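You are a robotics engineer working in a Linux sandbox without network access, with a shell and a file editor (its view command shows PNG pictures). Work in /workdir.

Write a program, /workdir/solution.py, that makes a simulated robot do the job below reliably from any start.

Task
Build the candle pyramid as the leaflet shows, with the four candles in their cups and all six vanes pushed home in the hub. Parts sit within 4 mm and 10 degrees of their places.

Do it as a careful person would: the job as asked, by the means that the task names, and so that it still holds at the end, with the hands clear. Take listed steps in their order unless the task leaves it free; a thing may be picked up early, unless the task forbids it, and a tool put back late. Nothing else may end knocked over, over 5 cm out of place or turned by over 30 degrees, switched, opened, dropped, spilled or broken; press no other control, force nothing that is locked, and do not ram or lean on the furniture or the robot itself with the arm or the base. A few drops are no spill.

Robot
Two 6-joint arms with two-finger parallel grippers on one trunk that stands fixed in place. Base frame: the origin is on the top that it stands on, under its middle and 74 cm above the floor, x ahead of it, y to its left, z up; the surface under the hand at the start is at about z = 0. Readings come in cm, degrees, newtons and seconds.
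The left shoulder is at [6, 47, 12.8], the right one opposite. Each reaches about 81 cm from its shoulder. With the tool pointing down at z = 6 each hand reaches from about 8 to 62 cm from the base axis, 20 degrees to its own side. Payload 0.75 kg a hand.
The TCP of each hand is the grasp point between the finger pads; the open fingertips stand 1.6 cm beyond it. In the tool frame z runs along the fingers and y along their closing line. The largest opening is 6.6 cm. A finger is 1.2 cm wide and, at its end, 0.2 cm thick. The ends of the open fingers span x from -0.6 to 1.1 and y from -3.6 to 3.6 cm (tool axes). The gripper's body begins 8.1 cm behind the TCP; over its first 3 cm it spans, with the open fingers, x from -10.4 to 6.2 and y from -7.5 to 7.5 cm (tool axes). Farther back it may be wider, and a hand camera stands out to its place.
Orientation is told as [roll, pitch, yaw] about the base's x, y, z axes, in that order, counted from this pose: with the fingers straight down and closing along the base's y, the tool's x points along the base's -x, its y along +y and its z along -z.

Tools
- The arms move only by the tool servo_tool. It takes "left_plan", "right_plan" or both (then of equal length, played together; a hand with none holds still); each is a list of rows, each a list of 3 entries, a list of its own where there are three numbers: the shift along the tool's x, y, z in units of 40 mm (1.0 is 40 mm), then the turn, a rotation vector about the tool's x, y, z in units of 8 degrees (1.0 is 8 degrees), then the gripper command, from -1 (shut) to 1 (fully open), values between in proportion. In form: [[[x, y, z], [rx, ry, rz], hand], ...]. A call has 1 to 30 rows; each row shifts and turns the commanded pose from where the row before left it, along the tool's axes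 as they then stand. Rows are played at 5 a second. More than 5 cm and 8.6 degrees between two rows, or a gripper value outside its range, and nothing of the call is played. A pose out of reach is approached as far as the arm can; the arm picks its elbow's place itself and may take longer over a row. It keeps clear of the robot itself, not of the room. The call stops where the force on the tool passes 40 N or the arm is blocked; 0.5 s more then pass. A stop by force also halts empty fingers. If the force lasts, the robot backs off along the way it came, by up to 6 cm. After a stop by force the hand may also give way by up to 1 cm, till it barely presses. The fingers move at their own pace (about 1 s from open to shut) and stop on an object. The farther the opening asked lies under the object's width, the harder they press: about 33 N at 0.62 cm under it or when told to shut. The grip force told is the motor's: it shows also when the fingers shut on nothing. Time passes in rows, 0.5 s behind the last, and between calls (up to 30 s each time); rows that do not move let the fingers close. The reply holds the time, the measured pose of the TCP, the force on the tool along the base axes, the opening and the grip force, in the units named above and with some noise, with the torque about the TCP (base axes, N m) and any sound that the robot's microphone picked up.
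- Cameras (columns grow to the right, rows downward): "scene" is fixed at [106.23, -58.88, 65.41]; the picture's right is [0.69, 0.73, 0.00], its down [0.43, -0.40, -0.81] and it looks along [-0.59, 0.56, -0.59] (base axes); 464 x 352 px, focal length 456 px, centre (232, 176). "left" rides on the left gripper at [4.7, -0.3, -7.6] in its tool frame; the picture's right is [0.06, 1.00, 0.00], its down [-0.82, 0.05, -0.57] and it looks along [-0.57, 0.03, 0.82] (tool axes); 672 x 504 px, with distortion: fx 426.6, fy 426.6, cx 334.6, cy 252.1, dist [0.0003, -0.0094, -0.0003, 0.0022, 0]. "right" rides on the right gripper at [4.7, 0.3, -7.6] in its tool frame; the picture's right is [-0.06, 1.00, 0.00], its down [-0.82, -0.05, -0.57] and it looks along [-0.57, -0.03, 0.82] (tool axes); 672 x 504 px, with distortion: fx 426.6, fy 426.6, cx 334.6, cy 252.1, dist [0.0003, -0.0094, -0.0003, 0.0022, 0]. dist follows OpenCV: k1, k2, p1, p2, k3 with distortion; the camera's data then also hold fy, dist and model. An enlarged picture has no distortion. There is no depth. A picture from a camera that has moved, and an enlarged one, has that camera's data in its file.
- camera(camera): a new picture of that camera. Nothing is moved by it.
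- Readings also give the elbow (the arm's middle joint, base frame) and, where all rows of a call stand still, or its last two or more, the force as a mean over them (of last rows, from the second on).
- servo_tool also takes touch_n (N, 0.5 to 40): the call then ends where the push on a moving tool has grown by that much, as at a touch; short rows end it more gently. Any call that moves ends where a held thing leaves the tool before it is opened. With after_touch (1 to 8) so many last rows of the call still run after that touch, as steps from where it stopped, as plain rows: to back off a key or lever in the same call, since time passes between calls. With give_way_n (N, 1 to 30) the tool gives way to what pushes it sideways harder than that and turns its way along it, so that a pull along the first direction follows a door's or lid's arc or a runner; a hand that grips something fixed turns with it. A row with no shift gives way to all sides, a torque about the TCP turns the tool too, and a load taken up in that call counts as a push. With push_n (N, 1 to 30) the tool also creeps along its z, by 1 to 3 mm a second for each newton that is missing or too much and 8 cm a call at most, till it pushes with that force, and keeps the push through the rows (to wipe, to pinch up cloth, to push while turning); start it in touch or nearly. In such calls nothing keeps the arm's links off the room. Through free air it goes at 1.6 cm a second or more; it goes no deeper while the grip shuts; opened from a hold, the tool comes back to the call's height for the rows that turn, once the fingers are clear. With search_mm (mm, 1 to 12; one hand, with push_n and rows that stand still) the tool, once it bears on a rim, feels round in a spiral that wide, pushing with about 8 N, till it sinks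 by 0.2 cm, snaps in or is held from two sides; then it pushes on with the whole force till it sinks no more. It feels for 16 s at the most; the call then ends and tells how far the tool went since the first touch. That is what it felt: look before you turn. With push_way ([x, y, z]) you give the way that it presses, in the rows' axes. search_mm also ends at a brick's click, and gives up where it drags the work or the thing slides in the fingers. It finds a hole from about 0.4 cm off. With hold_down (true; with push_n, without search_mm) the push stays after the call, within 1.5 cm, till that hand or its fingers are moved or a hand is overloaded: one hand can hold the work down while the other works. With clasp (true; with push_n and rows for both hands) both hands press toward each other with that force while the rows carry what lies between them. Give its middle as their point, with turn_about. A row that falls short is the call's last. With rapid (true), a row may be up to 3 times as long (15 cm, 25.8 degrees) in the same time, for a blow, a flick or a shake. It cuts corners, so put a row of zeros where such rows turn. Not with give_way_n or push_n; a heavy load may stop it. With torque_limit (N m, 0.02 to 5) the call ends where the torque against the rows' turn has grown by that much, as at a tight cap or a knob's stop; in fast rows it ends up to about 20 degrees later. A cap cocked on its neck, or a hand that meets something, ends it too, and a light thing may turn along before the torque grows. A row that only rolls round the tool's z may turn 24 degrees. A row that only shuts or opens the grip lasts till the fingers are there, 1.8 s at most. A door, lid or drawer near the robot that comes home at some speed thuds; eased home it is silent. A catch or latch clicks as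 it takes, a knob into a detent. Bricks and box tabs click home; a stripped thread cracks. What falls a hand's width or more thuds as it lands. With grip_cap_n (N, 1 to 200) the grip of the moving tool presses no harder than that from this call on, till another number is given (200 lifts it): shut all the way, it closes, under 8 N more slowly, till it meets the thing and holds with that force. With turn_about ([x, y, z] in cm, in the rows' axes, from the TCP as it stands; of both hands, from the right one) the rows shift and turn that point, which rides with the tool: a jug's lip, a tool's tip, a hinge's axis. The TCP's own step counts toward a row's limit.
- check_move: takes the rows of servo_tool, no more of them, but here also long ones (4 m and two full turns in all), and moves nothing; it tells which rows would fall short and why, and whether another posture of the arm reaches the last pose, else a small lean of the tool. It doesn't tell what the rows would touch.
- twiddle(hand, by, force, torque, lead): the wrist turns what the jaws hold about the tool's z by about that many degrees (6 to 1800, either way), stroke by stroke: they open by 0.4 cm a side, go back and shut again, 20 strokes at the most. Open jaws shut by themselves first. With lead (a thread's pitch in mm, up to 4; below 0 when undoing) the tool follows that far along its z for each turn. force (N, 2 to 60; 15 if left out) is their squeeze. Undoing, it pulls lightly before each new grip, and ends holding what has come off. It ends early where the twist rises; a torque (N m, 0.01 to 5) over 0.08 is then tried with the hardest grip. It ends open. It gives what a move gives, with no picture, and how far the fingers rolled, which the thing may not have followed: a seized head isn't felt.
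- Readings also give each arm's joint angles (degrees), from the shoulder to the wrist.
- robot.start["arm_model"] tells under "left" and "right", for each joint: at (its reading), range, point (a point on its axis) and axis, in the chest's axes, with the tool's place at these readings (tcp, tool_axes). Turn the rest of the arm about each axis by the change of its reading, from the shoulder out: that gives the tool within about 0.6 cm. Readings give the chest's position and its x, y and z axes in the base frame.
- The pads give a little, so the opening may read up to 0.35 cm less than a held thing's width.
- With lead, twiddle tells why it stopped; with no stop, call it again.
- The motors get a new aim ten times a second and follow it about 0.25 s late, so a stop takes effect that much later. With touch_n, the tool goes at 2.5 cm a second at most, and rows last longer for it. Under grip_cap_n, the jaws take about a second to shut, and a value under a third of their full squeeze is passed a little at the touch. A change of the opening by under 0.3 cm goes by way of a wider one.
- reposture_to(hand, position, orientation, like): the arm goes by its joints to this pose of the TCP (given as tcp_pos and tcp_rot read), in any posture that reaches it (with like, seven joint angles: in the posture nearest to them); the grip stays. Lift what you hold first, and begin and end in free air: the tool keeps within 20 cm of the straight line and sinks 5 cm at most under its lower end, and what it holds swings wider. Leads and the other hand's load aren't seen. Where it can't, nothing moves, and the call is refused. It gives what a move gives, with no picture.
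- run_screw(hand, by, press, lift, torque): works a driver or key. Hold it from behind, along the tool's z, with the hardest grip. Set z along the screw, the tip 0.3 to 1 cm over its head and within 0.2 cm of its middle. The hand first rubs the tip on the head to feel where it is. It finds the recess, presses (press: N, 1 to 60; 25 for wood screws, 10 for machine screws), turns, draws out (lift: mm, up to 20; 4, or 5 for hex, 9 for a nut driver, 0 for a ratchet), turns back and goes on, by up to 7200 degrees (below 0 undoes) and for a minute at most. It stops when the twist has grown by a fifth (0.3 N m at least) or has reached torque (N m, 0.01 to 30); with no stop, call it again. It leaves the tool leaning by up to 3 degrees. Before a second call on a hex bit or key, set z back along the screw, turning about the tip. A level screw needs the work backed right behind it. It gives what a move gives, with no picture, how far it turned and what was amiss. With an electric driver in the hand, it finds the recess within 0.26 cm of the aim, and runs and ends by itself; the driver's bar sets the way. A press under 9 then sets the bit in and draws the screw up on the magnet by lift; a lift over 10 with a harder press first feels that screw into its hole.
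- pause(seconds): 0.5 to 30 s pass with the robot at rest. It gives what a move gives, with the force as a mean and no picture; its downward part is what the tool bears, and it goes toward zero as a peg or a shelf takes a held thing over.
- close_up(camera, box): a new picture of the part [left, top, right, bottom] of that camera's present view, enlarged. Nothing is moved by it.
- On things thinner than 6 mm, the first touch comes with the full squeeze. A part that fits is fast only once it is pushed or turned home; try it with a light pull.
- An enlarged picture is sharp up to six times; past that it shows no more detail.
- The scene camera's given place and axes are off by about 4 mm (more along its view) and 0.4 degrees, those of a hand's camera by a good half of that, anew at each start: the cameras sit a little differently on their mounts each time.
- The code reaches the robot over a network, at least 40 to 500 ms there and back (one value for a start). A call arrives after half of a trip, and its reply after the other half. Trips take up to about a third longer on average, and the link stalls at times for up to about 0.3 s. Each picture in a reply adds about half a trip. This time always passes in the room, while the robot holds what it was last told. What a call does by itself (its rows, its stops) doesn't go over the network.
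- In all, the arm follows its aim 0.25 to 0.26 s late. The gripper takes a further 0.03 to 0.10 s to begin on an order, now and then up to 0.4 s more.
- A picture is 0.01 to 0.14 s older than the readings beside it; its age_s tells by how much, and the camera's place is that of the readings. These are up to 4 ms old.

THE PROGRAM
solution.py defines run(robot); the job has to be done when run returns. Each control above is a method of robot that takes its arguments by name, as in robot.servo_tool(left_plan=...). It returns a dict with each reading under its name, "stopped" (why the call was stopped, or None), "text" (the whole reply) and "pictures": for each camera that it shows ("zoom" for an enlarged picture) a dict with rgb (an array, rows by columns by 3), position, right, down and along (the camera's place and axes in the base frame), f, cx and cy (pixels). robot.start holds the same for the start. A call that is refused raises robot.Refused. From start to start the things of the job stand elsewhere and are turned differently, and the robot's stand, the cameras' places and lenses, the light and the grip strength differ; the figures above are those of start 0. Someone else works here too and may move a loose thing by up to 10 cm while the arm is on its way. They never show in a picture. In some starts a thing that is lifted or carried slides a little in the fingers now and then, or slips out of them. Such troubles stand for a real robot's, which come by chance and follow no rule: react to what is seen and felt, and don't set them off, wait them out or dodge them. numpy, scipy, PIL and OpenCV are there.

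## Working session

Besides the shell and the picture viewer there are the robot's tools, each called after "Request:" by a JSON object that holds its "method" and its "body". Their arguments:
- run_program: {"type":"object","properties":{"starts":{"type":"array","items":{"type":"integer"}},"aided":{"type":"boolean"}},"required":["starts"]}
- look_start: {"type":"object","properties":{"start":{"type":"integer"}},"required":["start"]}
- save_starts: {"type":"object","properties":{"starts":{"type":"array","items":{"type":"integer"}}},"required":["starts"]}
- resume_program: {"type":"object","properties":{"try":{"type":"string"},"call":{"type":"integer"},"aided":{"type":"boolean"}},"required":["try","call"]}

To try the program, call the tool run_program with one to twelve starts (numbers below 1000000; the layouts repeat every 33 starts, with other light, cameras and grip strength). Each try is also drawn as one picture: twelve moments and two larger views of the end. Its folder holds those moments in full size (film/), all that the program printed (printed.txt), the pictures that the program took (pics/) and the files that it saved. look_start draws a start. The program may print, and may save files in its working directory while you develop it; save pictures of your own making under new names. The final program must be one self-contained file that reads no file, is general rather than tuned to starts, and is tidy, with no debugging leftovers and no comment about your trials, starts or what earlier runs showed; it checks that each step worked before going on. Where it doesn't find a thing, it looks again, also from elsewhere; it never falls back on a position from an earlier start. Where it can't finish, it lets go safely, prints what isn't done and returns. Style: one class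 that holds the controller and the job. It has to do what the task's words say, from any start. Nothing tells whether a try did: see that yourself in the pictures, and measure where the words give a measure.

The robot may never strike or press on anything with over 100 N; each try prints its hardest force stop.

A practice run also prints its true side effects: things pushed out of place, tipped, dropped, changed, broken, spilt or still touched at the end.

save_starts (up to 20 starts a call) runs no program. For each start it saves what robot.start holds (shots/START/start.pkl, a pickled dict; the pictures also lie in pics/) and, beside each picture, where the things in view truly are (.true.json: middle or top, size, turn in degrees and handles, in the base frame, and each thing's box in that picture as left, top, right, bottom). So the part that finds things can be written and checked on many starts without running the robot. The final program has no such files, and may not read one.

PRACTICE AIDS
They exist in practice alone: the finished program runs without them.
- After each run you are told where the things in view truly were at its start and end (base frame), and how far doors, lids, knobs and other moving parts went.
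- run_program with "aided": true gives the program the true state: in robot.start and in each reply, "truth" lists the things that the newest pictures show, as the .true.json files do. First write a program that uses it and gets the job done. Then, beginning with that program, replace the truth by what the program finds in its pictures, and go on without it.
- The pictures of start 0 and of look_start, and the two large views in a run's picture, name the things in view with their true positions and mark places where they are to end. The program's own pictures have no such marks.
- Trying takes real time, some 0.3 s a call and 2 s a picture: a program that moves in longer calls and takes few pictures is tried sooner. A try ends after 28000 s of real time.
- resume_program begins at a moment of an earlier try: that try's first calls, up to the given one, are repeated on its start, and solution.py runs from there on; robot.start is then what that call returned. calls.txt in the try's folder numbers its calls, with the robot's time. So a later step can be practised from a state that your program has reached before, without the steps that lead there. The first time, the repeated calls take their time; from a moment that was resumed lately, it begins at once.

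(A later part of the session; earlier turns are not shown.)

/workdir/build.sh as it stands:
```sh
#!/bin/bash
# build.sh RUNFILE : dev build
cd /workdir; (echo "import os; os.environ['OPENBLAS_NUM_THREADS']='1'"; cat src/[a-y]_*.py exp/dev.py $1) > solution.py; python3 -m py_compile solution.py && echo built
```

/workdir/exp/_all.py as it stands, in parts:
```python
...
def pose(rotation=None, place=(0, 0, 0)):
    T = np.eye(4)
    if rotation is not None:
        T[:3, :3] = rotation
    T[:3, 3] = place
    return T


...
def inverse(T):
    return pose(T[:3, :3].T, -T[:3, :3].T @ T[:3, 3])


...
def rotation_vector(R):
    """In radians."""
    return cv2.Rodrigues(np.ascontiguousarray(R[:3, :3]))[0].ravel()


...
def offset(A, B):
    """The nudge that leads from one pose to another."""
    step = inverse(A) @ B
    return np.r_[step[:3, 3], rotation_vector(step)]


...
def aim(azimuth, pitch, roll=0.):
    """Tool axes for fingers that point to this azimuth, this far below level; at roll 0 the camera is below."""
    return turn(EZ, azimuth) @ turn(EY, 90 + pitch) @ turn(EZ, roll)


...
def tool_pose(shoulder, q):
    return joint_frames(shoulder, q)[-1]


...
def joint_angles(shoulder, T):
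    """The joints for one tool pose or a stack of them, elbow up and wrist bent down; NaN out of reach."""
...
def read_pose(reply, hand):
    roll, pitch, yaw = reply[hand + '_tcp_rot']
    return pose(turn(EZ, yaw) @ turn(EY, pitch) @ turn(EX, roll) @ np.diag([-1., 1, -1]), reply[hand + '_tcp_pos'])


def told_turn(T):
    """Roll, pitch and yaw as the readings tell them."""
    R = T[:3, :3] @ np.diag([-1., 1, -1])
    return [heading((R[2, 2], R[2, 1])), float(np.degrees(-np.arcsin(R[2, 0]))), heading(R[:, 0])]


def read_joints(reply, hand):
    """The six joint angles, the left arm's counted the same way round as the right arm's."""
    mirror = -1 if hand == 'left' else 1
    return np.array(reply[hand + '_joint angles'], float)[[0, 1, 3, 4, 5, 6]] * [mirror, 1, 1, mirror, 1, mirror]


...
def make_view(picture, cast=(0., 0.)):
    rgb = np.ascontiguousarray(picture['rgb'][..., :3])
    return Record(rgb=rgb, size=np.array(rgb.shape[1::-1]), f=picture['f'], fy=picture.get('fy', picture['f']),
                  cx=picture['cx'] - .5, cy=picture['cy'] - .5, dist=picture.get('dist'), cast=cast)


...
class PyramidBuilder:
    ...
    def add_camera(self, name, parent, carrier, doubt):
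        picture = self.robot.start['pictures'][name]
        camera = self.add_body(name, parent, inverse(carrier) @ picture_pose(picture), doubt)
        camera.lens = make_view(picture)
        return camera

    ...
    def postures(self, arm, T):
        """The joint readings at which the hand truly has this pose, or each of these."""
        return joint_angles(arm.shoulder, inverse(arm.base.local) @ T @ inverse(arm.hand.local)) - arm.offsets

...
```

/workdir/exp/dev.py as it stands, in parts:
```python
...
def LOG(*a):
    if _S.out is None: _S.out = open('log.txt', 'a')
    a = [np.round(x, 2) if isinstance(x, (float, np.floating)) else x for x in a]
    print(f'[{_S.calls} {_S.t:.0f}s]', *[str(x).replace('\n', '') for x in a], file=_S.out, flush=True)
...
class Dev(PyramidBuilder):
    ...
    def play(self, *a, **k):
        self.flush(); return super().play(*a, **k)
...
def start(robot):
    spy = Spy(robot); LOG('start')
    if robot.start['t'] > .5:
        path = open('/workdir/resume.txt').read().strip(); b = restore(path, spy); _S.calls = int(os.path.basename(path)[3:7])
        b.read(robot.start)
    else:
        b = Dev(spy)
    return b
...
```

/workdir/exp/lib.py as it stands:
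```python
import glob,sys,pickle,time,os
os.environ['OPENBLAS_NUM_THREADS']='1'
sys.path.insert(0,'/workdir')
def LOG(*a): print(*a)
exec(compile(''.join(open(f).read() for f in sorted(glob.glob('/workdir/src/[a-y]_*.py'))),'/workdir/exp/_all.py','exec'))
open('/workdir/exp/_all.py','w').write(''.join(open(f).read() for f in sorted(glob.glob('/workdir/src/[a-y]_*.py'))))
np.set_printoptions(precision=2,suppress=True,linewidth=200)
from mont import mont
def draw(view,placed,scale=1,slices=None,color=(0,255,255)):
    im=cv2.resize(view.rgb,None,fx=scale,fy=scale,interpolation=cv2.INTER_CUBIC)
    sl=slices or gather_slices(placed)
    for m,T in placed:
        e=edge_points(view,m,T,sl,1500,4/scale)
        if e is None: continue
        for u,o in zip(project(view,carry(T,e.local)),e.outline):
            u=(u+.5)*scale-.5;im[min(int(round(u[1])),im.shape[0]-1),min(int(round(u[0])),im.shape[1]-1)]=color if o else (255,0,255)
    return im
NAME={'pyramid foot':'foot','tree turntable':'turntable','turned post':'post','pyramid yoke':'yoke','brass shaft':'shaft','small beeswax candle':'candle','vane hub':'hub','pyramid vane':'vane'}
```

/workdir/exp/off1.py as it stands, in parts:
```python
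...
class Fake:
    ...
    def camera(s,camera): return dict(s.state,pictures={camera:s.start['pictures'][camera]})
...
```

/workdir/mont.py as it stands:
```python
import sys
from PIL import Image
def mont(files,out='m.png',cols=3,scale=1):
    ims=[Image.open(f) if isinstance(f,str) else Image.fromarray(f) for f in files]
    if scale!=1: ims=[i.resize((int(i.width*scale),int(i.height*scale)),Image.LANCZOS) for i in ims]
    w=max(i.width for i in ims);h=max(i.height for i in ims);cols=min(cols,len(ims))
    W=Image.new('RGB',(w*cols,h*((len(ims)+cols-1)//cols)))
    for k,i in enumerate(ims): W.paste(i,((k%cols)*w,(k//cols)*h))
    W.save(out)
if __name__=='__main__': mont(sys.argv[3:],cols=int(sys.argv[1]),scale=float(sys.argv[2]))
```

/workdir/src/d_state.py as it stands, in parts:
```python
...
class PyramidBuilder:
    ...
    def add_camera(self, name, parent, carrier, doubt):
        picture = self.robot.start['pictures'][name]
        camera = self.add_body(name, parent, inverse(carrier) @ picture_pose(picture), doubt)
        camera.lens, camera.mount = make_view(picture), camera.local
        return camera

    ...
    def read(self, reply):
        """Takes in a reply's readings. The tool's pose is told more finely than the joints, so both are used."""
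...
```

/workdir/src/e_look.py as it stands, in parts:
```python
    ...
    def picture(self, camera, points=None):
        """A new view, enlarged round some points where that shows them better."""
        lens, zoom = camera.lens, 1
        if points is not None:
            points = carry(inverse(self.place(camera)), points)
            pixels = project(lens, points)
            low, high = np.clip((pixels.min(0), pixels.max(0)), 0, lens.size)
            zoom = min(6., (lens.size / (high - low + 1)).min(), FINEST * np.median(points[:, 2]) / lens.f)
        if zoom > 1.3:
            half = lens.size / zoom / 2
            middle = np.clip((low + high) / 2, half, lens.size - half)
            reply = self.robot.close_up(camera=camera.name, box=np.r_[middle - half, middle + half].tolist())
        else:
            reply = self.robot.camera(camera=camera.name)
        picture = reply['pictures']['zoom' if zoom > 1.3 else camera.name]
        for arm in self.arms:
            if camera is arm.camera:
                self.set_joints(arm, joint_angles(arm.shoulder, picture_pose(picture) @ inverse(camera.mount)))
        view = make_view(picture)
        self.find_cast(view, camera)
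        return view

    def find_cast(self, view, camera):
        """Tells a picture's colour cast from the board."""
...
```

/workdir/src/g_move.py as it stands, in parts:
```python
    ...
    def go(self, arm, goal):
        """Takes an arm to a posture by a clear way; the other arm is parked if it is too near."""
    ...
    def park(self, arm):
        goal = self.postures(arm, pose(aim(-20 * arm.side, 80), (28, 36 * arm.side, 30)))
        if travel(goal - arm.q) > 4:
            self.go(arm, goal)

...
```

```bash
cd /workdir; cat runs/013_start0/log.txt | cut -c1-420
```

```text
[0 0s] start
[3 9s]   move l 32 dq [ 26.8 -56.3  55.5   1.2 -10.   46.6] err [ 0.03 -0.85  0.04  0.09  0.19  0.29] tip [-0.27  0.19  0.33]
[5 15s]   move r 19 dq [-22.4 -31.   25.8  -1.3  -5.4 -42.3] err [ 0.33 -0.8   0.05 -0.32 -0.08  0.19] tip [-0.21 -0.08  0.32]
[16 15s] board 0.84
[16 15s] board 0.76
[16 15s] stand 0.66
[16 15s] post adopt False 0.8
[16 15s] candle adopt False 0.66
[16 15s] turntable adopt True 0.89
[16 15s] hub adopt False 0.82
[16 15s] vane adopt True 0.95
[16 15s] vane adopt False 0.81
[16 15s] foot adopt True 0.89
[16 15s] yoke adopt True 0.93
[16 15s] candle adopt True 0.96
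[17 15s]   crept left [ 0.   -0.1   0.23  0.1  -0.31 -0.07]
[17 15s]   look left f427 hand:+1.00/z2.6/s0.8 yoke:+0.95/z1.7/s0.9 vane:+0.85/z0.8/s0.3 vane:+0.86/z1.5/s0.9 vane:+0.94/z1.0/s0.8 vane:+0.81/z1.0/s0.4 vane:+0.76/z0.7/s0.3
[18 38s]   move l 18 dq [-11.9  31.2 -25.4 -13.  -18.   24.2] err [-0.1   0.61  0.02  0.02 -0.13 -0.39] tip [ 0.11 -0.18 -0.48]
[19 38s]   crept left [ 0.02  0.09 -0.03  0.02 -0.07 -0.  ]
[19 38s]   look left f427 hand:+0.96/z1.1/s1.0 foot:+0.91/z1.8/s0.8 turntable:+0.88/z0.9/s0.5 post:+0.82/z0.3/s0.4 post:+0.78/z0.8/s0.6 yoke:+0.94/z1.2/s0.7 shaft:+0.86/z0.7/s0.9 hub:+0.80/z0.9/s0.1 vane:+0.88/z0.8/s0.6
[20 38s]   crept right [ 0.07 -0.12  0.05 -0.    0.01  0.16]
[20 38s]   look right f427 hand:+0.96/z1.7/s0.9 foot:?0.28/z3.0/s0.2 turntable:+0.85/z1.3/s0.7 post:+0.88/z0.9/s0.8 post:+0.88/z0.8/s0.8 yoke:+0.99/z0.8/s0.4 shaft:+0.86/z0.4/s0.6 candle:+0.70/z0.6/s0.7 candle:+0.77/z0.5/s0.4 candle:+0.81/z1.0/s0.6 candle:+0.79/z2.0/s0.6
[21 44s]   move r 15 dq [  8.8  25.3 -17.8  12.1 -20.  -32.8] err [-0.06  0.55  0.    0.1   0.03  0.03] tip [ 0.12  0.08 -0.41]
[22 44s]   crept right [-0.06 -0.1   0.19  0.05 -0.15 -0.03]
[22 44s]   look right f427 hand:+0.95/z1.0/s1.0 foot:+0.93/z1.5/s0.8 turntable:+0.90/z1.2/s0.6 yoke:+0.90/z1.3/s0.9 vane:+0.90/z0.2/s0.3 vane:+0.84/z0.7/s0.8 vane:?0.41/z0.2/s0.2 vane:+0.85/z0.3/s0.3 vane:+0.78/z0.8/s0.4 vane:+0.86/z0.7/s0.7
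[22 44s] TRUTH foot d[-0.37 -0.06 -0.11] | turntable d[-0.32 -0.1  -0.07] | post d[-0.34 -0.13 -0.  ] | post d[-0.33 -0.2  -0.01] | yoke d[-0.27 -0.02 -0.15] | shaft d[-0.34 -0.13 -0.02] | candle d[-0.45 -0.07  0.  ] | candle d[-0.38 -0.04  0.  ] | candle d[-0.44 -0.08  0.01] | candle d[-0.5  -0.08 -0.03] | hub d[-0.36 -0.05 -0.02] | vane d[-0.47  0.01 -0.18] | vane d[-0.47  0.03 -0.22] | vane d[-0.41  0.02 -0.19] | 
[22 44s] left [-1.3  -0.04 -0.06  3.32  1.18  2.17] [-0.05  0.8   0.35  0.1   0.2  -0.08] [0.17 0.57 0.43 0.19 0.21 0.27]
[22 44s] right [ 0.13  0.24 -0.47 -1.09  2.65  1.43] [ 0.22  0.81  0.34 -0.18  0.11  0.17] [0.22 0.59 0.43 0.16 0.2  0.28]
[22 44s] plan turntable right 0.07 True
[23 51s]   move r 24 dq [-15.7  45.3 -34.1   3.5  -6.3 -17.8] err [-0.34  0.04  0.42  0.12 -0.6  -0.38] tip [ 0.19 -0.29 -0.24]
[24 51s]   crept right [-0.03 -0.09  0.17  0.07 -0.15 -0.05]
[24 51s]   look right f427 turntable:+0.95/z0.7/s0.5
[25 51s]   look scene f2192 turntable:+0.90/z1.6/s0.7
[26 53s]   move r 1 dq [ 0.3 -0.2 -0.   0.   0.5  0.2] err [ 0.17  0.36 -0.57 -0.13  0.13  0.53] tip [ 0.07  0.18 -0.05]
[27 55s]   move r 6 dq [ 0.8  4.6 -0.5  0.2 -4.1 -0.5] err [-0.18 -0.11  0.05 -0.03  0.17 -0.27] tip [ 0.03 -0.2   0.07]
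[28 56s]   move r 1 dq [ 0.2  0.1 -0.1  0.  -0.2  0.3] err [ 0.07  0.22 -0.16 -0.01  0.06 -0.18] tip [-0.02  0.07 -0.14]
[29 58s]   move r 1 dq [-0.1 -0.2  0.2  0.  -0.1  0.2] err [ 0.08  0.29  0.08 -0.   -0.04  0.41] tip [-0.09  0.05 -0.36]
[30 59s]   move r 1 dq [-0.1 -0.3 -0.1  0.   0.  -0.4] err [ 0.07  0.16  0.16 -0.    0.15 -0.11] tip [-0.16  0.02 -0.29]
[31 60s]   move r 1 dq [-0.1 -0.2 -0.2  0.  -0.2  0.1] err [ 0.07  0.11 -0.36  0.01 -0.23 -0.09] tip [0.16 0.14 0.14]
[32 61s]   move r 1 dq [-0.1 -0.1  0.4 -0.   0.2  0.1] err [-0.09 -0.08  0.51  0.19 -0.2   0.09] tip [-0.09 -0.09 -0.19]
[33 62s] gripped turntable 1.7 1.78 33.5
[34 64s]   move r 4 dq [ 0.  -1.  -3.9 -0.4  4.8  1.2] err [-0.01 -0.17  1.17 -0.1  -0.38 -0.11] tip [-0.25 -0.15 -0.52]
[35 64s]   crept right [-0.04 -0.06  0.14  0.07 -0.15 -0.01]
[35 64s]   look right f427 turntable:+0.91/z1.7/s0.4
[36 69s]   move r 17 dq [ 24.8  -5.3   6.4 -11.5  -6.   36.9] err [-0.03  0.39 -1.06  0.18  0.89 -0.11] tip [0.04 0.08 0.16]
[37 69s]   crept right [-0.01 -0.15  0.28 -0.01 -0.14  0.04]
[37 69s]   look right f427 foot:+0.82/z1.0/s0.4 turntable:+0.89/z0.5/s0.4
[38 69s]   look scene f2595 foot:+0.87/z1.0/s0.6 turntable:+0.79/z0.6/s0.6
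[38 69s] doubt [0.02 0.02 0.02]
[39 73s]   move l 11 dq [ -0.6   2.4  20.9  -9.3 -36.9   9.4] err [ 0.1   0.19  0.18 -0.18 -0.17  0.6 ] tip [ 0.05  0.05 -0.25]
[40 73s]   crept left [-0.03  0.13 -0.09 -0.   -0.07 -0.02]
[40 73s]   look left f645 foot:+0.86/z1.0/s0.4 turntable:+0.86/z1.2/s0.5
[40 73s] doubt [0.02 0.02 0.02]
[40 73s] TRUTH foot [48.0, -2.0, 2.9] t0 d[-0.36 -0.08 -0.1 ] | turntable [48.1, -1.9, 8.3] t1 d[-0.4  -0.06 -0.03] | 
[41 75s]   move r 2 dq [ 0.  -0.2  3.1 -0.3 -3.2  0. ] err [ 0.04 -0.09  0.58 -0.23 -0.54  0.03] tip [-0.01 -0.06 -0.21]
[42 76s]   move r 1 dq [-0.   0.1 -0.6  0.2  0.5 -0. ] err [ 0.02 -0.18 -0.26  0.2   0.14 -0.13] tip [-0.01  0.11  0.35]
[43 77s]   move r 1 dq [-0.   0.2  0.3 -0.2 -0.1  0.1] err [-0.01 -0.11  0.36  0.18 -0.37  0.14] tip [-0.04  0.01 -0.07]
[44 78s]   move r 1 dq [ 0.   0.1 -0.4 -0.2  0.4 -0.1] err [ 0.01 -0.03 -0.58 -0.31  0.4   0.15] tip [0.13 0.02 0.35]
[45 80s]   move r 1 dq [-0.   0.   0.6  0.3 -0.4 -0.1] err [-0.01  0.06 -0.28  0.17  0.01 -0.04] tip [0.05 0.1  0.12]
[46 81s]   move r 1 dq [ 0.  -0.1  0.3 -0.2 -0.   0. ] err [ 0.01  0.06 -0.27 -0.01  0.61  0.26] tip [-0.07 -0.06  0.04]
[47 81s]   crept right [-0.02 -0.12  0.15  0.01 -0.09  0.09]
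[47 81s]   look right f427 foot:+0.86/z1.0/s0.4 turntable:+0.90/z0.4/s0.4
[48 81s]   look scene f2611 foot:+0.85/z0.6/s0.5 turntable:+0.79/z0.7/s0.6
[48 81s] doubt [0.02 0.02 0.02]
[49 81s]   crept left [ 0.01  0.12 -0.06 -0.08 -0.04  0.02]
[49 81s]   look left f655 foot:+0.83/z0.7/s0.5 turntable:+0.84/z1.6/s0.5
[49 81s] doubt [0.01 0.02 0.01]
[49 81s] TRUTH foot [48.0, -2.0, 2.9] t0 d[-0.35 -0.07 -0.09] | turntable [48.0, -2.1, 7.1] t0 d[-0.38 -0.08 -0.06] | 
[49 81s] miss [[-0.09 -0.11  0.73]]
[50 83s]   move r 1 dq [ 0.  -0.   0.3 -0.1 -0.7 -0.2] err [-0.05  0.09 -0.23  0.15  0.5  -0.28] tip [-0.05 -0.06 -0.01]
[51 84s]   move r 1 dq [ 0.1 -0.1  0.2 -0.2 -0.5  0.3] err [-0.03 -0.04  0.7   0.05 -0.48 -0.16] tip [-0.07 -0.11 -0.34]
[52 85s]   move r 1 dq [ 0.   0.  -0.7 -0.   0.5  0.2] err [ 0.05 -0.08 -0.02 -0.04  0.19  0.06] tip [-0.07 -0.    0.07]
[53 87s]   move r 1 dq [-0.1  0.1  0.   0.  -0.2 -0.1] err [ 0.08  0.08 -0.16 -0.03  0.2  -0.03] tip [-0.06  0.05 -0.01]
[54 88s]   move r 1 dq [-0.1 -0.1  0.2  0.  -0.2  0. ] err [-0.07  0.07 -0.21  0.26 -0.01  0.16] tip [0.06 0.06 0.07]
[55 88s]   crept right [-0.02 -0.13  0.28  0.01 -0.3   0.09]
[55 88s]   look right f427 foot:+0.88/z0.9/s0.4 turntable:+0.89/z0.3/s0.4
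[56 88s]   look scene f2611 foot:+0.82/z0.7/s0.5 turntable:+0.78/z0.6/s0.6
[56 88s] doubt [0.02 0.02 0.02]
[57 88s]   crept left [ 0.01  0.17 -0.14 -0.04 -0.06  0.07]
[57 88s]   look left f652 foot:+0.80/z0.6/s0.5 turntable:+0.85/z1.2/s0.5
[57 88s] doubt [0.01 0.01 0.01]
[57 88s] TRUTH foot [48.0, -2.0, 2.9] t0 d[-0.35 -0.08 -0.09] | turntable [48.1, -2.0, 7.1] t1 d[-0.32 -0.02 -0.07] | 
[57 88s] miss [[0.08 0.08 0.73]]
[58 90s]   move r 1 dq [ 0.1  0.   0.  -0.3  0.3 -0.2] err [-0.01  0.09 -0.07 -0.02 -0.27  0.06] tip [ 0.09  0.07 -0.02]
[59 92s]   move r 1 dq [ 0.  -0.1  0.1  0.   0.3 -0.1] err [-0.    0.08 -0.02 -0.03  0.19 -0.23] tip [-0.04 -0.05 -0.1 ]
[60 93s]   move r 1 dq [-0.  -0.1  0.   0.  -0.2  0.2] err [ 0.01  0.04  0.01 -0.12  0.14 -0.04] tip [-0.02 -0.05 -0.07]
[61 94s]   move r 1 dq [-0.  -0.  -0.   0.1 -0.1  0. ] err [ 0.02 -0.02  0.02  0.17  0.12 -0.06] tip [-0.09  0.02 -0.01]
[62 95s]   move r 1 dq [-0.   0.  -0.  -0.2 -0.1  0.1] err [ 0.02 -0.05  0.01  0.17  0.11 -0.06] tip [-0.08  0.03  0.03]
[63 95s]   crept right [-0.02 -0.1   0.18 -0.04 -0.12  0.04]
[63 95s]   look right f427 foot:+0.84/z1.1/s0.3 turntable:+0.86/z0.8/s0.4
[64 95s]   look scene f2611 foot:+0.84/z0.4/s0.5 turntable:+0.80/z1.0/s0.6
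[64 95s] doubt [0.01 0.02 0.02]
[65 95s]   crept left [-0.04  0.15 -0.12 -0.01 -0.08  0.  ]
[65 95s]   look left f651 foot:+0.80/z0.4/s0.5 turntable:+0.87/z1.0/s0.5
[65 95s] doubt [0.01 0.01 0.01]
[65 95s] TRUTH foot [48.0, -2.0, 2.9] t0 d[-0.34 -0.07 -0.09] | turntable [47.9, -2.0, 7.1] t0 d[-0.29 -0.09 -0.11] | 
[65 95s] miss [[-0.1  -0.01  0.69]]
[66 98s]   move r 3 dq [ 0.   0.5  0.7 -0.2 -1.2  0.1] err [ 0.06 -0.06 -0.44 -0.27 -0.11  0.08] tip [0.16 0.15 0.36]
[66 98s] down [[0.2  0.16 0.25]] [0.9, 0.9, 2.8]
[67 98s]   crept right [-0.01 -0.15  0.33 -0.02 -0.22  0.07]
[67 98s]   look right f427 foot:+0.87/z1.3/s0.3 turntable:+0.88/z0.5/s0.4
[68 98s]   look scene f2616 foot:+0.84/z0.5/s0.5 turntable:+0.81/z1.1/s0.6
[68 98s] doubt [0.02 0.02 0.02]
[69 98s]   crept left [ 0.    0.12 -0.13 -0.01 -0.    0.02]
[69 98s]   look left f655 foot:+0.84/z1.1/s0.5 turntable:+0.86/z1.0/s0.5
[69 98s] doubt [0.01 0.01 0.01]
[69 98s] TRUTH foot [48.0, -2.0, 2.9] t0 d[-0.35 -0.08 -0.09] | turntable [48.2, -1.9, 6.6] t1 d[-0.34 -0.07 -0.07] | 
[69 98s] in [[0.19 0.13 0.22]]
[71 102s]   move r 6 dq [-0.1 -5.4  1.5 -0.   3.9 -0. ] err [ 0.03  0.1  -0.4  -0.08  0.21  0.38] tip [0.05 0.06 0.13]
[72 102s]   look scene f2512 foot:+0.80/z0.5/s0.6 turntable:-0.34/z2.9/s0.7
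[73 102s]   crept left [ 0.05  0.13 -0.12 -0.07 -0.02  0.06]
[73 102s]   look left f670 foot:+0.83/z0.6/s0.5 turntable:-0.42/z4.3/s0.8
[73 102s] left [ 0.18 -0.14  0.22 -0.01 -0.01 -0.  ]
[73 102s] TRUTH foot d[-0.35 -0.08 -0.09] | turntable d[-0.04  0.03  1.13] | post d[-0.34 -0.1   0.  ] | post d[-0.33 -0.17 -0.  ] | yoke d[-0.27 -0.06 -0.14] | shaft d[-0.32 -0.1  -0.01] | candle d[-0.42 -0.04  0.01] | candle d[-0.34 -0.    0.01] | candle d[-0.4  -0.06  0.02] | candle d[-0.46 -0.07 -0.02] | hub d[-0.34 -0.04 -0.02] | vane d[-0.44 -0.03 -0.17] | vane d[-0.45 -0.01 -0.21] | vane d[-0.39 -0.03 -0.18] |
[73 102s] cpu 23.31 real 139.55
[73 102s] plan post right 1.78 True
[74 109s]   move r 17 dq [-23.2  -3.5  11.4  -5.5  14.4 -62.5] err [-0.07 -0.26  0.17 -0.27 -0.26  0.34] tip [ 0.09 -0.12  0.15]
[75 109s]   crept right [-0.04  0.05 -0.09 -0.05  0.05  0.03]
[75 109s]   look right f427 post:+0.89/z0.5/s0.5
[76 109s]   look scene f2154 post:+0.75/z1.5/s0.5
[77 111s]   move r 1 dq [ 0.2  0.4 -0.4  0.2  0.4 -0.5] err [ 0.1  -0.14  0.38 -0.03 -0.06 -0.02] tip [-0.16  0.01 -0.07]
[78 113s]   move r 6 dq [-0.5  2.5  4.3 -0.1 -7.   0.2] err [ 0.07 -0.03 -0.11 -0.17 -0.16  0.2 ] tip [0.11 0.06 0.08]
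[79 114s]   move r 1 dq [-0.1  0.   0.1  0.2  0.2 -0.2] err [-0.13  0.02  0.14  0.23  0.12 -0.31] tip [-0.1  -0.09 -0.09]
[80 115s]   move r 1 dq [ 0.1 -0.  -0.1 -0.2 -0.1  0.3] err [-0.08  0.25 -0.49 -0.1  -0.16  0.07] tip [0.29 0.02 0.02]
[81 116s]   move r 1 dq [ 0.1 -0.3  0.5  0.1  0.2 -0.1] err [-0.04 -0.11  0.06 -0.08  0.03 -0.16] tip [-0.   -0.07  0.07]
[82 118s] gripped post 1.49 1.58 33.3
[83 119s]   move r 4 dq [ 0.  -1.9 -2.6  0.1  4.5 -0.4] err [-0.   -0.14  0.61 -0.01 -0.3   0.07] tip [-0.16 -0.07 -0.18]
[84 119s]   crept right [-0.07 -0.02 -0.06  0.05 -0.01 -0.08]
[84 119s]   look right f427 post:+0.78/z0.5/s0.8
[84 119s] Traceback (most recent call last): //   File "solution.py", line 1979, in run //     b.fill(seat); seat.done = True; b.compare(); checkpoint(b, seat.kind.name) //     ~~~~~~^^^^^^ //   File "solution.py", line 1832, in fill //     return self.insert(plan.arm, seat, goal) //            ~~~~~~~~~~~^^^^^^^^^^^^^^^^^^^^^^ //   File "solution.py", line 1794, in insert //     self.reach(arm, [hand(norm(station.wa
```

```bash
cd /workdir; cat > exp/t.py <<'EOF'
from lib import *
from scipy.optimize import least_squares
for st in (0,5,10):
  M=pickle.load(open(f'/workdir/runs/008_start{st}/moves.pkl','rb'))
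  d=pickle.load(open(f'/workdir/shots/{st}/start.pkl','rb'))
  for h in ('right','left'):
    sh=np.add(d['chest position'],d['arm_model'][h]['point'][1])
    S=[m['state'] for m in M if m['h']==h]
    if len(S)<5: continue
    Q=np.array([read_joints(s,h) for s in S]);P=np.array([read_pose(s,h) for s in S])
    E=np.array([joint_angles(sh,T) for T in P])-Q
    F=tool_pose(sh,Q);D=P[:,:3,3]-F[:,:3,3];Rr=np.array([np.degrees(rotation_vector(p@inverse(f))) for p,f in zip(P,F)])
    print(st,h,len(S),sh,'dq mean',E.mean(0),'sd',E.std(0),'| pos',D.mean(0),D.std(0),'rot',Rr.mean(0),Rr.std(0))
print(d['arm_model']['right'])
EOF
cd exp; python3 t.py
```

```text
0 right 88 [  5.99 -47.    12.79] dq mean [-0.01  0.01 -0.03 -0.01 -0.02  0.05] sd [0.04 0.04 0.07 0.16 0.06 0.17] | pos [0.02 0.   0.02] [0.02 0.02 0.04] rot [ 0.04 -0.01 -0.04] [0.05 0.06 0.04]
0 left 14 [ 5.99 47.   12.79] dq mean [ 0.    0.02 -0.04  0.    0.01 -0.04] sd [0.03 0.05 0.05 0.07 0.06 0.07] | pos [ 0.01 -0.01  0.01] [0.02 0.01 0.03] rot [-0.02  0.03  0.02] [0.07 0.05 0.04]
5 right 88 [  6.   -47.    12.81] dq mean [ 0.    0.01  0.02 -0.04 -0.05  0.09] sd [0.04 0.04 0.06 0.14 0.07 0.14] | pos [ 0.    0.01 -0.01] [0.02 0.03 0.03] rot [ 0.04 -0.   -0.03] [0.06 0.05 0.05]
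5 left 14 [ 6.   47.   12.81] dq mean [ 0.01 -0.01  0.04 -0.04 -0.07 -0.02] sd [0.03 0.04 0.05 0.05 0.06 0.03] | pos [ 0.01 -0.   -0.01] [0.01 0.02 0.03] rot [-0.06  0.    0.04] [0.06 0.04 0.04]
10 right 88 [  6.01 -46.99  12.81] dq mean [ 0.   -0.02  0.06 -0.03 -0.07  0.07] sd [0.04 0.04 0.05 0.19 0.07 0.2 ] | pos [-0.   -0.   -0.01] [0.03 0.03 0.03] rot [ 0.04 -0.01 -0.03] [0.06 0.05 0.05]
10 left 14 [ 6.01 47.01 12.81] dq mean [-0.02  0.    0.02 -0.03 -0.06 -0.02] sd [0.03 0.04 0.05 0.09 0.05 0.09] | pos [-0.01 -0.03 -0.  ] [0.02 0.02 0.03] rot [-0.07 -0.01  0.02] [0.03 0.05 0.07]
{'at': [51.49, 13.98, 0.0, 71.57, 0.15, 95.43, 51.16], 'range': [[-175.0, 175.0], [-104.0, 70.0], [0.0, 0.0], [2.0, 178.0], [-175.0, 175.0], [-105.0, 126.0], [-175.0, 175.0]], 'point': [[6.0, -47.0, -4.8], [6.0, -47.0, 0.0], [6.0, -47.0, 0.0], [14.11, -36.81, 27.68], [26.53, -21.2, 29.23], [32.73, -13.4, 30.0], [32.6, -13.53, 19.53]], 'axis': [[0.0, 0.0, 1.0], [-0.7825, 0.6227, 0.0], [0.0, 0.0, 0.0], [-0.7825, 0.6227, 0.0], [0.6208, 0.7801, 0.0776], [-0.7826, 0.6225, 0.0027], [-0.0128, -0.0117, -0.9999]], 'slides': [False, False, False, False, False, False, False], 'tcp': [32.49, -13.64, 10.03], 'tool_axes': [[-0.9999, -0.0052, 0.012], [-0.0053, 0.9999, -0.0117], [-0.012, -0.0117, -0.9999]]}
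```

```bash
cd /workdir; python3 - <<'EOF'
p='/workdir/src/e_look.py';s=open(p).read()
a=s.index("        picture = reply['pictures']['zoom' if");b=s.index("        self.find_cast(view, camera)\n        return view")
s=s[:a]+"        view = make_view(reply['pictures']['zoom' if zoom > 1.3 else camera.name])\n"+s[b:]
open(p,'w').write(s)
p='/workdir/src/d_state.py';s=open(p).read()
s=s.replace("camera.lens, camera.mount = make_view(picture), camera.local","camera.lens = make_view(picture)")
open(p,'w').write(s)
EOF
cat > exp/run2.py <<'EOF'
def run(robot):
    b = start(robot); a = b.right; R = []
    try:
        b.park(b.left)
        b.go(a, b.postures(a, pose(aim(45, 45), (50, -3, 17))))
        q0 = a.aim.copy()
        def step(tag, aims):
            b.play({a: aims}); R.append((tag, a.aim - q0, a.q - q0, read_joints(b.reply, 'right') - q0))
        S = np.array([.5, 1, 1, .7, .7, .7])
        for k in list(range(1, 10)) + list(range(8, -14, -1)) + list(range(-12, 6)): step('s', [q0 + S * .13 * k])
        for k in list(range(2, 6)) + list(range(4, -6, -1)) + list(range(-4, 4)): step('m', [q0 + S * .4 * k])
        for n in (1, 3, 8):
            for k in (1.5, -1.5, 1.1, -1.1, 3, -3):
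                step(f'r{n}', list(np.linspace(a.aim, q0 + S * k, n + 1)[1:])); 
            step('wait', [a.aim] * 10)
        pickle.dump(R, open('R.pkl', 'wb'))
    except Exception:
        LOG(traceback.format_exc().replace('\n', ' // ')[-900:]); print('FAILED')
EOF
./build.sh exp/run2.py
```

```text
built
```

Request:
{"method": "run_program", "body": {"starts": [0,5], "aided": true}}

```text
start 0: the program ran to its end; ended at 121 s after 97 calls; force stops 0; side effects: none; picture: runs/014_start0/film.png
truly, at the start (base frame, cm): pyramid foot middle [48.0, -2.0, 2.9], turned 90.0 degrees; tree turntable middle [62.0, -19.8, 3.8], turned 80.0 degrees; turned post middle [53.2, -33.5, 2.2], turned 29.0 degrees; turned post middle [58.2, -33.4, 2.2], turned 29.0 degrees; pyramid yoke middle [64.5, 5.7, 2.0], turned 121.0 degrees; brass shaft middle [47.2, -29.0, 2.6], turned -180.0 degrees; small beeswax candle middle [40.3, -38.1, 4.3], turned 90.0 degrees; small beeswax candle middle [40.2, -33.3, 4.3], turned 90.0 degrees; small beeswax candle middle [40.2, -28.5, 4.3], turned 90.0 degrees; small beeswax candle middle [40.2, -23.7, 4.3], turned 90.0 degrees; vane hub middle [40.6, -16.6, 4.4], turned 90.0 degrees; pyramid vane middle [44.1, 11.5, 2.1], turned 90.0 degrees; pyramid vane middle [44.1, 17.7, 2.1], turned 90.0 degrees; pyramid vane middle [44.0, 23.9, 2.1], turned 90.0 degrees; pyramid vane middle [44.0, 30.1, 2.1], turned 90.0 degrees; pyramid vane middle [58.1, 17.8, 2.1], turned 90.0 degrees
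truly, at the end (base frame, cm): pyramid foot middle [48.0, -2.0, 2.9], turned 90.0 degrees; tree turntable middle [62.0, -19.8, 3.8], turned 80.0 degrees; turned post middle [53.2, -33.5, 2.2], turned 29.0 degrees; turned post middle [58.2, -33.4, 2.2], turned 29.0 degrees; pyramid yoke middle [64.5, 5.7, 2.0], turned 121.0 degrees; brass shaft middle [47.2, -29.0, 2.6], turned -180.0 degrees; small beeswax candle middle [40.3, -38.1, 4.3], turned 90.0 degrees; small beeswax candle middle [40.2, -33.3, 4.3], turned 90.0 degrees; small beeswax candle middle [40.2, -28.5, 4.3], turned 90.0 degrees; small beeswax candle middle [40.2, -23.7, 4.3], turned 90.0 degrees; vane hub middle [40.6, -16.6, 4.4], turned 90.0 degrees; pyramid vane middle [44.1, 11.5, 2.1], turned 90.0 degrees; pyramid vane middle [44.1, 17.7, 2.1], turned 90.0 degrees; pyramid vane middle [44.0, 23.9, 2.1], turned 90.0 degrees; pyramid vane middle [44.0, 30.1, 2.1], turned 90.0 degrees; pyramid vane middle [58.1, 17.8, 2.1], turned 90.0 degrees

start 5: the program ran to its end; ended at 113 s after 96 calls; force stops 0; side effects: none; picture: runs/014_start5/film.png
truly, at the start (base frame, cm): pyramid foot middle [49.0, 5.0, 2.9], turned 90.0 degrees; tree turntable middle [66.9, -13.7, 3.8], turned -178.0 degrees; turned post middle [54.0, -26.5, 2.2], turned 31.0 degrees; turned post middle [59.0, -26.5, 2.2], turned 31.0 degrees; pyramid yoke middle [69.6, 21.7, 1.5], turned 85.0 degrees; brass shaft middle [48.0, -22.0, 2.6], turned 180.0 degrees; small beeswax candle middle [41.0, -31.0, 4.3], turned 90.0 degrees; small beeswax candle middle [41.0, -26.2, 4.3], turned 90.0 degrees; small beeswax candle middle [41.0, -21.4, 4.3], turned 90.0 degrees; small beeswax candle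 middle [41.0, -16.6, 4.3], turned 90.0 degrees; vane hub middle [41.5, -9.5, 4.4], turned 90.0 degrees; pyramid vane middle [45.2, 18.5, 2.1], turned 90.0 degrees; pyramid vane middle [45.2, 24.7, 2.1], turned 90.0 degrees; pyramid vane middle [45.2, 30.9, 2.1], turned 90.0 degrees; pyramid vane middle [45.2, 37.1, 2.1], turned 90.0 degrees; pyramid vane middle [59.2, 24.7, 2.1], turned 90.0 degrees
truly, at the end (base frame, cm): pyramid foot middle [49.0, 5.0, 2.9], turned 90.0 degrees; tree turntable middle [66.9, -13.7, 3.8], turned -178.0 degrees; turned post middle [54.0, -26.5, 2.2], turned 31.0 degrees; turned post middle [59.0, -26.5, 2.2], turned 31.0 degrees; pyramid yoke middle [69.6, 21.7, 1.5], turned 85.0 degrees; brass shaft middle [48.0, -22.0, 2.6], turned 180.0 degrees; small beeswax candle middle [41.0, -31.0, 4.3], turned 90.0 degrees; small beeswax candle middle [41.0, -26.2, 4.3], turned 90.0 degrees; small beeswax candle middle [41.0, -21.4, 4.3], turned 90.0 degrees; small beeswax candle middle [41.0, -16.6, 4.3], turned 90.0 degrees; vane hub middle [41.5, -9.5, 4.4], turned 90.0 degrees; pyramid vane middle [45.2, 18.5, 2.1], turned 90.0 degrees; pyramid vane middle [45.2, 24.7, 2.1], turned 90.0 degrees; pyramid vane middle [45.2, 30.9, 2.1], turned 90.0 degrees; pyramid vane middle [45.2, 37.1, 2.1], turned 90.0 degrees; pyramid vane middle [59.2, 24.7, 2.1], turned 90.0 degrees
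```

```bash
cd /workdir; cat > exp/t.py <<'EOF'
import pickle,numpy as np,cv2
im=np.full((900,1400,3),255,np.uint8)
for c,st in enumerate((0,5)):
    R=pickle.load(open(f'/workdir/runs/014_start{st}/R.pkl','rb'))
    A=np.array([r[1] for r in R]);Q=np.array([r[2] for r in R]);n=len(R)
    for j in range(6):
        y0=75+150*j;x0=700*c+20;k=45
        cv2.line(im,(x0,y0),(x0+660,y0),(200,200,200))
        m=np.median(Q[:,j]-A[:,j])
        for v in(-1,-.5,.5,1): cv2.line(im,(x0,int(y0-v*60)),(x0+660,int(y0-v*60)),(235,235,235))
        for i in range(n):
            x=x0+int(i*660/n)
            moved=i and abs(Q[i,j]-Q[i-1,j])>.07
            cv2.circle(im,(x,int(y0-60*(Q[i,j]-A[:,j][i]-m))),3,(0,0,255) if moved else (0,160,0),-1)
            if i and R[i][0]!=R[i-1][0]: cv2.line(im,(x-3,y0-70),(x-3,y0+70),(255,200,200))
        cv2.putText(im,f'q{j+1} m={m:.2f}',(x0,y0-60),0,.45,(0,0,0))
cv2.imwrite('/workdir/m.png',im)
EOF
python3 exp/t.py
```

```text
(no output)
```

View /workdir/m.png

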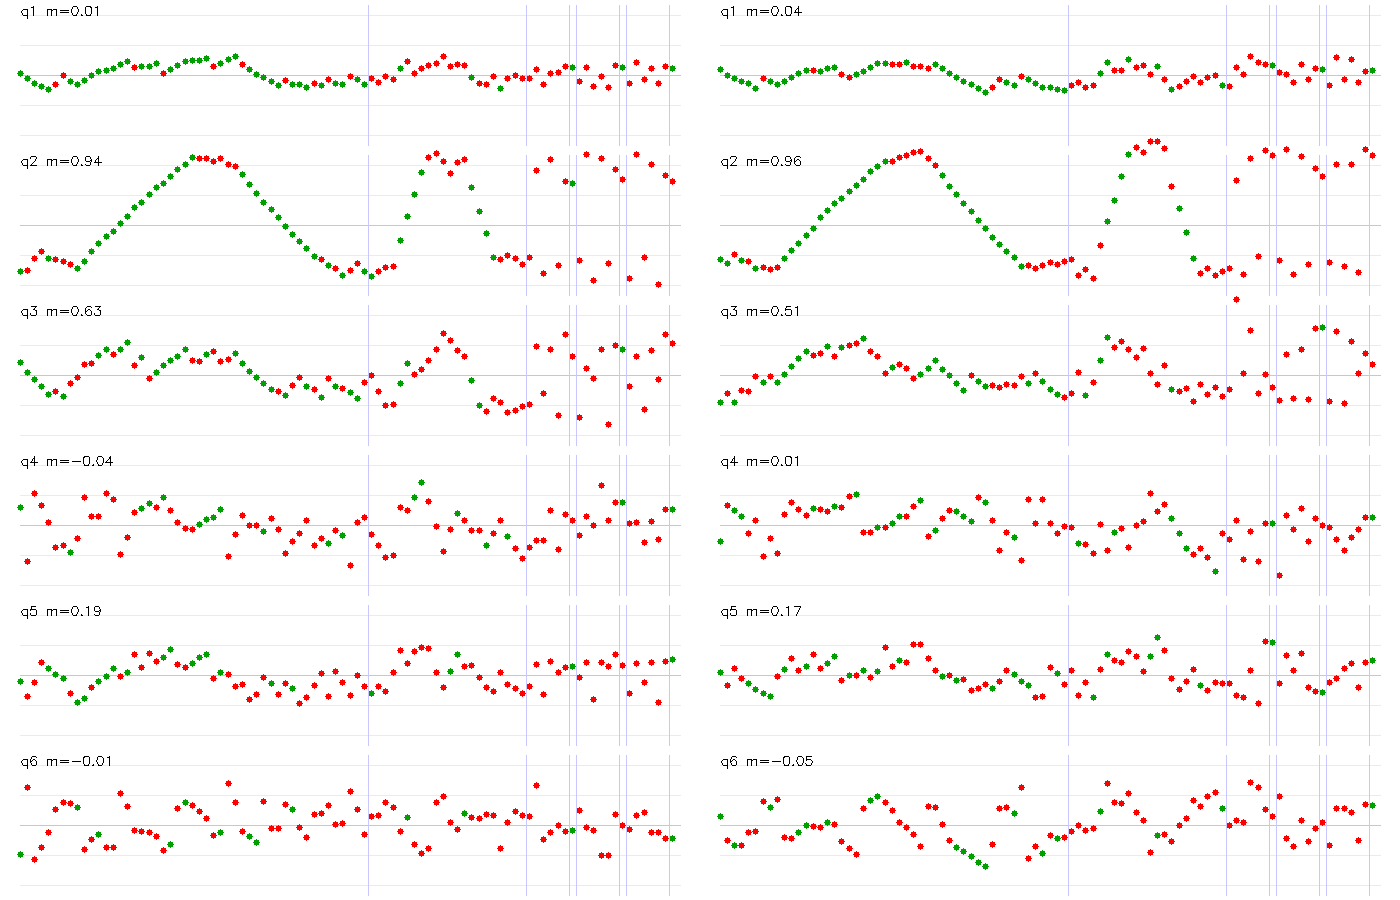

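```bash
cd /workdir; cat > exp/t.py <<'EOF'
from lib import *
sh=np.array([6,-47,12.8])
q0=joint_angles(sh,pose(aim(45,45),(50,-3,17)));print(q0)
for st in (0,5):
    R=pickle.load(open(f'/workdir/runs/014_start{st}/R.pkl','rb'))
    A=np.array([r[1] for r in R]);Q=np.array([r[2] for r in R]);n=49
    E=(Q-A)[:n]
    print('sd of err',E.std(0),'sd of diff',np.diff(E,axis=0).std(0))
    print(np.corrcoef(np.diff(E,axis=0).T))
    P=np.array([offset(tool_pose(sh,q0+a),tool_pose(sh,q0+q)) for a,q in zip(A[:n],Q[:n])]);P[:,3:]=np.degrees(P[:,3:])
    print('tool sd',P.std(0),'diff',np.diff(P,axis=0).std(0))
    print('autocorr',[np.round(np.corrcoef(E[1:,j],E[:-1,j])[0,1],2) for j in range(6)])
    if st==0:
        for r in R[:14]: print(r[1],r[2],r[3])
EOF
cd exp; python3 t.py
```

```text
[45.   26.44 74.89  0.   33.68  0.  ]
sd of err [0.15 0.67 0.26 0.3  0.23 0.32] sd of diff [0.07 0.11 0.15 0.37 0.2  0.41]
[[ 1.    0.29  0.26 -0.33 -0.06  0.39]
 [ 0.29  1.   -0.03  0.19  0.31 -0.1 ]
 [ 0.26 -0.03  1.   -0.01 -0.5  -0.04]
 [-0.33  0.19 -0.01  1.    0.32 -0.91]
 [-0.06  0.31 -0.5   0.32  1.   -0.18]
 [ 0.39 -0.1  -0.04 -0.91 -0.18  1.  ]]
tool sd [0.69 0.21 0.57 0.23 0.98 0.13] diff [0.14 0.09 0.09 0.2  0.24 0.17]
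autocorr [np.float64(0.89), np.float64(0.99), np.float64(0.84), np.float64(0.25), np.float64(0.64), np.float64(0.16)]
[0.06 0.13 0.13 0.09 0.09 0.09] [ 0.09  0.3   0.96  0.35  0.16 -0.42] [ 0.09  0.33  0.96  0.33  0.15 -0.43]
[0.13 0.26 0.26 0.18 0.18 0.18] [ 0.08  0.45  0.93 -0.47  0.01  0.79] [ 0.09  0.43  0.96 -0.47  0.05  0.77]
[0.2  0.39 0.39 0.27 0.27 0.27] [ 0.07  0.78  0.96  0.76  0.33 -0.31] [ 0.09  0.73  0.96  0.73  0.35 -0.33]
[0.26 0.52 0.52 0.36 0.36 0.36] [ 0.08  1.02  0.96  0.65  0.76 -0.02] [ 0.09  1.03  0.96  0.63  0.75 -0.03]
[0.33 0.65 0.65 0.45 0.45 0.45] [0.1  1.04 0.96 0.45 0.75 0.31] [0.09 1.03 0.96 0.43 0.75 0.27]
[0.39 0.78 0.78 0.55 0.55 0.55] [0.24 1.15 1.14 0.13 0.73 0.79] [0.29 1.13 1.16 0.13 0.75 0.77]
[0.45 0.91 0.91 0.64 0.64 0.64] [0.45 1.25 1.18 0.25 0.77 0.99] [0.49 1.23 1.16 0.23 0.75 0.97]
[0.52 1.04 1.04 0.73 0.73 0.73] [0.43 1.33 1.52 0.22 0.61 1.08] [0.49 1.33 1.56 0.23 0.65 1.07]
[0.59 1.17 1.17 0.82 0.82 0.82] [0.44 1.38 1.75 0.55 0.55 1.1 ] [0.49 1.33 1.76 0.53 0.55 1.07]
[0.52 1.04 1.04 0.73 0.73 0.73] [0.43 1.37 1.85 1.14 0.53 0.3 ] [0.49 1.33 1.86 1.13 0.55 0.27]
[0.45 0.91 0.91 0.64 0.64 0.64] [0.45 1.42 1.74 0.75 0.62 0.38] [0.49 1.43 1.76 0.73 0.65 0.37]
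[0.39 0.78 0.78 0.55 0.55 0.55] [0.45 1.42 1.74 0.65 0.62 0.38] [0.49 1.43 1.76 0.63 0.65 0.37]
[0.33 0.65 0.65 0.45 0.45 0.45] [0.42 1.4  1.7  0.93 0.62 0.07] [0.39 1.43 1.76 0.93 0.65 0.07]
[0.26 0.52 0.52 0.36 0.36 0.36] [ 0.38  1.36  1.49  0.74  0.67 -0.03] [ 0.39  1.33  1.46  0.73  0.65 -0.03]
sd of err [0.14 0.69 0.27 0.27 0.21 0.32] sd of diff [0.06 0.11 0.13 0.32 0.18 0.31]
[[ 1.    0.24  0.06 -0.39  0.11  0.49]
 [ 0.24  1.   -0.12  0.09  0.28 -0.09]
 [ 0.06 -0.12  1.   -0.07 -0.5   0.11]
 [-0.39  0.09 -0.07  1.   -0.   -0.89]
 [ 0.11  0.28 -0.5  -0.    1.    0.06]
 [ 0.49 -0.09  0.11 -0.89  0.06  1.  ]]
tool sd [0.7  0.18 0.58 0.2  0.99 0.14] diff [0.13 0.07 0.09 0.16 0.22 0.13]
autocorr [np.float64(0.89), np.float64(0.99), np.float64(0.88), np.float64(0.31), np.float64(0.64), np.float64(0.54)]
```

```bash
cd /workdir; cat > exp/run2.py <<'EOF'
def run(robot):
    b = start(robot); a = b.right; R = []
    try:
        b.park(b.left)
        b.go(a, b.postures(a, pose(aim(45, 45), (50, -3, 17))))
        q0 = a.aim.copy()
        def rec(tag): R.append((tag, a.aim - q0, a.q - q0, read_joints(b.reply, 'right') - q0))
        def step(tag, aims, **k):
            b.play({a: aims}, **k); rec(tag)
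        def rep(tag, q):
            T = tool_pose(a.shoulder, q); a.aim = q
            b.read(b.robot.reposture_to(hand='right', position=T[:3, 3].tolist(), orientation=told_turn(T))); rec(tag)
        S = np.array([.5, 1, 1, .7, .7, .7])
        for k in list(range(1, 10)) + list(range(8, -14, -1)) + list(range(-12, 2)): rep('s', q0 + S * .13 * k)
        for k in range(12): step('still', [a.aim])
        for k in range(12): step('tiny', [a.aim + .001])
        for k in range(12): step('many', [a.aim + .001 * i for i in range(1, 7)])
        for k in range(12): step('touch', [a.aim + .01], touch_n=30)
        pickle.dump(R, open('R.pkl', 'wb'))
    except Exception:
        LOG(traceback.format_exc().replace('\n', ' // ')[-900:]); print('FAILED')
EOF
./build.sh exp/run2.py; cat > exp/pl.py <<'EOF'
import pickle,numpy as np,cv2,sys
im=np.full((900,1400,3),255,np.uint8)
for c,st in enumerate(sys.argv[1:]):
    R=pickle.load(open(f'/workdir/runs/{st}/R.pkl','rb'))
    A=np.array([r[1] for r in R]);Q=np.array([r[2] for r in R]);n=len(R)
    for j in range(6):
        y0=75+150*j;x0=700*c+20;k=45
        cv2.line(im,(x0,y0),(x0+660,y0),(200,200,200))
        m=np.median(Q[:,j]-A[:,j])
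        for v in(-1,-.5,.5,1): cv2.line(im,(x0,int(y0-v*60)),(x0+660,int(y0-v*60)),(235,235,235))
        for i in range(n):
            x=x0+int(i*660/n)
            moved=i and abs(Q[i,j]-Q[i-1,j])>.07
            cv2.circle(im,(x,int(y0-60*(Q[i,j]-A[:,j][i]-m))),3,(0,0,255) if moved else (0,160,0),-1)
            if i and R[i][0]!=R[i-1][0]: cv2.line(im,(x-3,y0-70),(x-3,y0+70),(255,200,200))
        cv2.putText(im,f'q{j+1} m={m:.2f}',(x0,y0-60),0,.45,(0,0,0))
cv2.imwrite('/workdir/m.png',im[:,:700*len(sys.argv[1:])])
EOF
```

```text
built
```

Request:
{"method": "run_program", "body": {"starts": [0], "aided": true}}

```text
start 0: the program ran to its end; ended at 115 s after 98 calls; force stops 0; side effects: none; picture: runs/015_start0/film.png
truly, at the start (base frame, cm): pyramid foot middle [48.0, -2.0, 2.9], turned 90.0 degrees; tree turntable middle [62.0, -19.8, 3.8], turned 80.0 degrees; turned post middle [53.2, -33.5, 2.2], turned 29.0 degrees; turned post middle [58.2, -33.4, 2.2], turned 29.0 degrees; pyramid yoke middle [64.5, 5.7, 2.0], turned 121.0 degrees; brass shaft middle [47.2, -29.0, 2.6], turned -180.0 degrees; small beeswax candle middle [40.3, -38.1, 4.3], turned 90.0 degrees; small beeswax candle middle [40.2, -33.3, 4.3], turned 90.0 degrees; small beeswax candle middle [40.2, -28.5, 4.3], turned 90.0 degrees; small beeswax candle middle [40.2, -23.7, 4.3], turned 90.0 degrees; vane hub middle [40.6, -16.6, 4.4], turned 90.0 degrees; pyramid vane middle [44.1, 11.5, 2.1], turned 90.0 degrees; pyramid vane middle [44.1, 17.7, 2.1], turned 90.0 degrees; pyramid vane middle [44.0, 23.9, 2.1], turned 90.0 degrees; pyramid vane middle [44.0, 30.1, 2.1], turned 90.0 degrees; pyramid vane middle [58.1, 17.8, 2.1], turned 90.0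 degrees
truly, at the end (base frame, cm): pyramid foot middle [48.0, -2.0, 2.9], turned 90.0 degrees; tree turntable middle [62.0, -19.8, 3.8], turned 80.0 degrees; turned post middle [53.2, -33.5, 2.2], turned 29.0 degrees; turned post middle [58.2, -33.4, 2.2], turned 29.0 degrees; pyramid yoke middle [64.5, 5.7, 2.0], turned 121.0 degrees; brass shaft middle [47.2, -29.0, 2.6], turned -180.0 degrees; small beeswax candle middle [40.3, -38.1, 4.3], turned 90.0 degrees; small beeswax candle middle [40.2, -33.3, 4.3], turned 90.0 degrees; small beeswax candle middle [40.2, -28.5, 4.3], turned 90.0 degrees; small beeswax candle middle [40.2, -23.7, 4.3], turned 90.0 degrees; vane hub middle [40.6, -16.6, 4.4], turned 90.0 degrees; pyramid vane middle [44.1, 11.5, 2.1], turned 90.0 degrees; pyramid vane middle [44.1, 17.7, 2.1], turned 90.0 degrees; pyramid vane middle [44.0, 23.9, 2.1], turned 90.0 degrees; pyramid vane middle [44.0, 30.1, 2.1], turned 90.0 degrees; pyramid vane middle [58.1, 17.8, 2.1], turned 90.0 degrees
```

```bash
cd /workdir; python3 exp/pl.py 015_start0; grep -c . runs/015_start0/log.txt; grep TEXT runs/015_start0/log.txt | head -3; sed -n '8,11p;56,58p;90,92p' runs/015_start0/calls.txt
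```

```text
3
8 17.2 s reposture_to
9 18.1 s reposture_to
10 19.1 s reposture_to
11 20.0 s reposture_to
56 62.8 s servo_tool
57 63.8 s servo_tool
58 64.7 s servo_tool
90 107.5 s servo_tool
91 108.5 s servo_tool
92 109.5 s servo_tool
```

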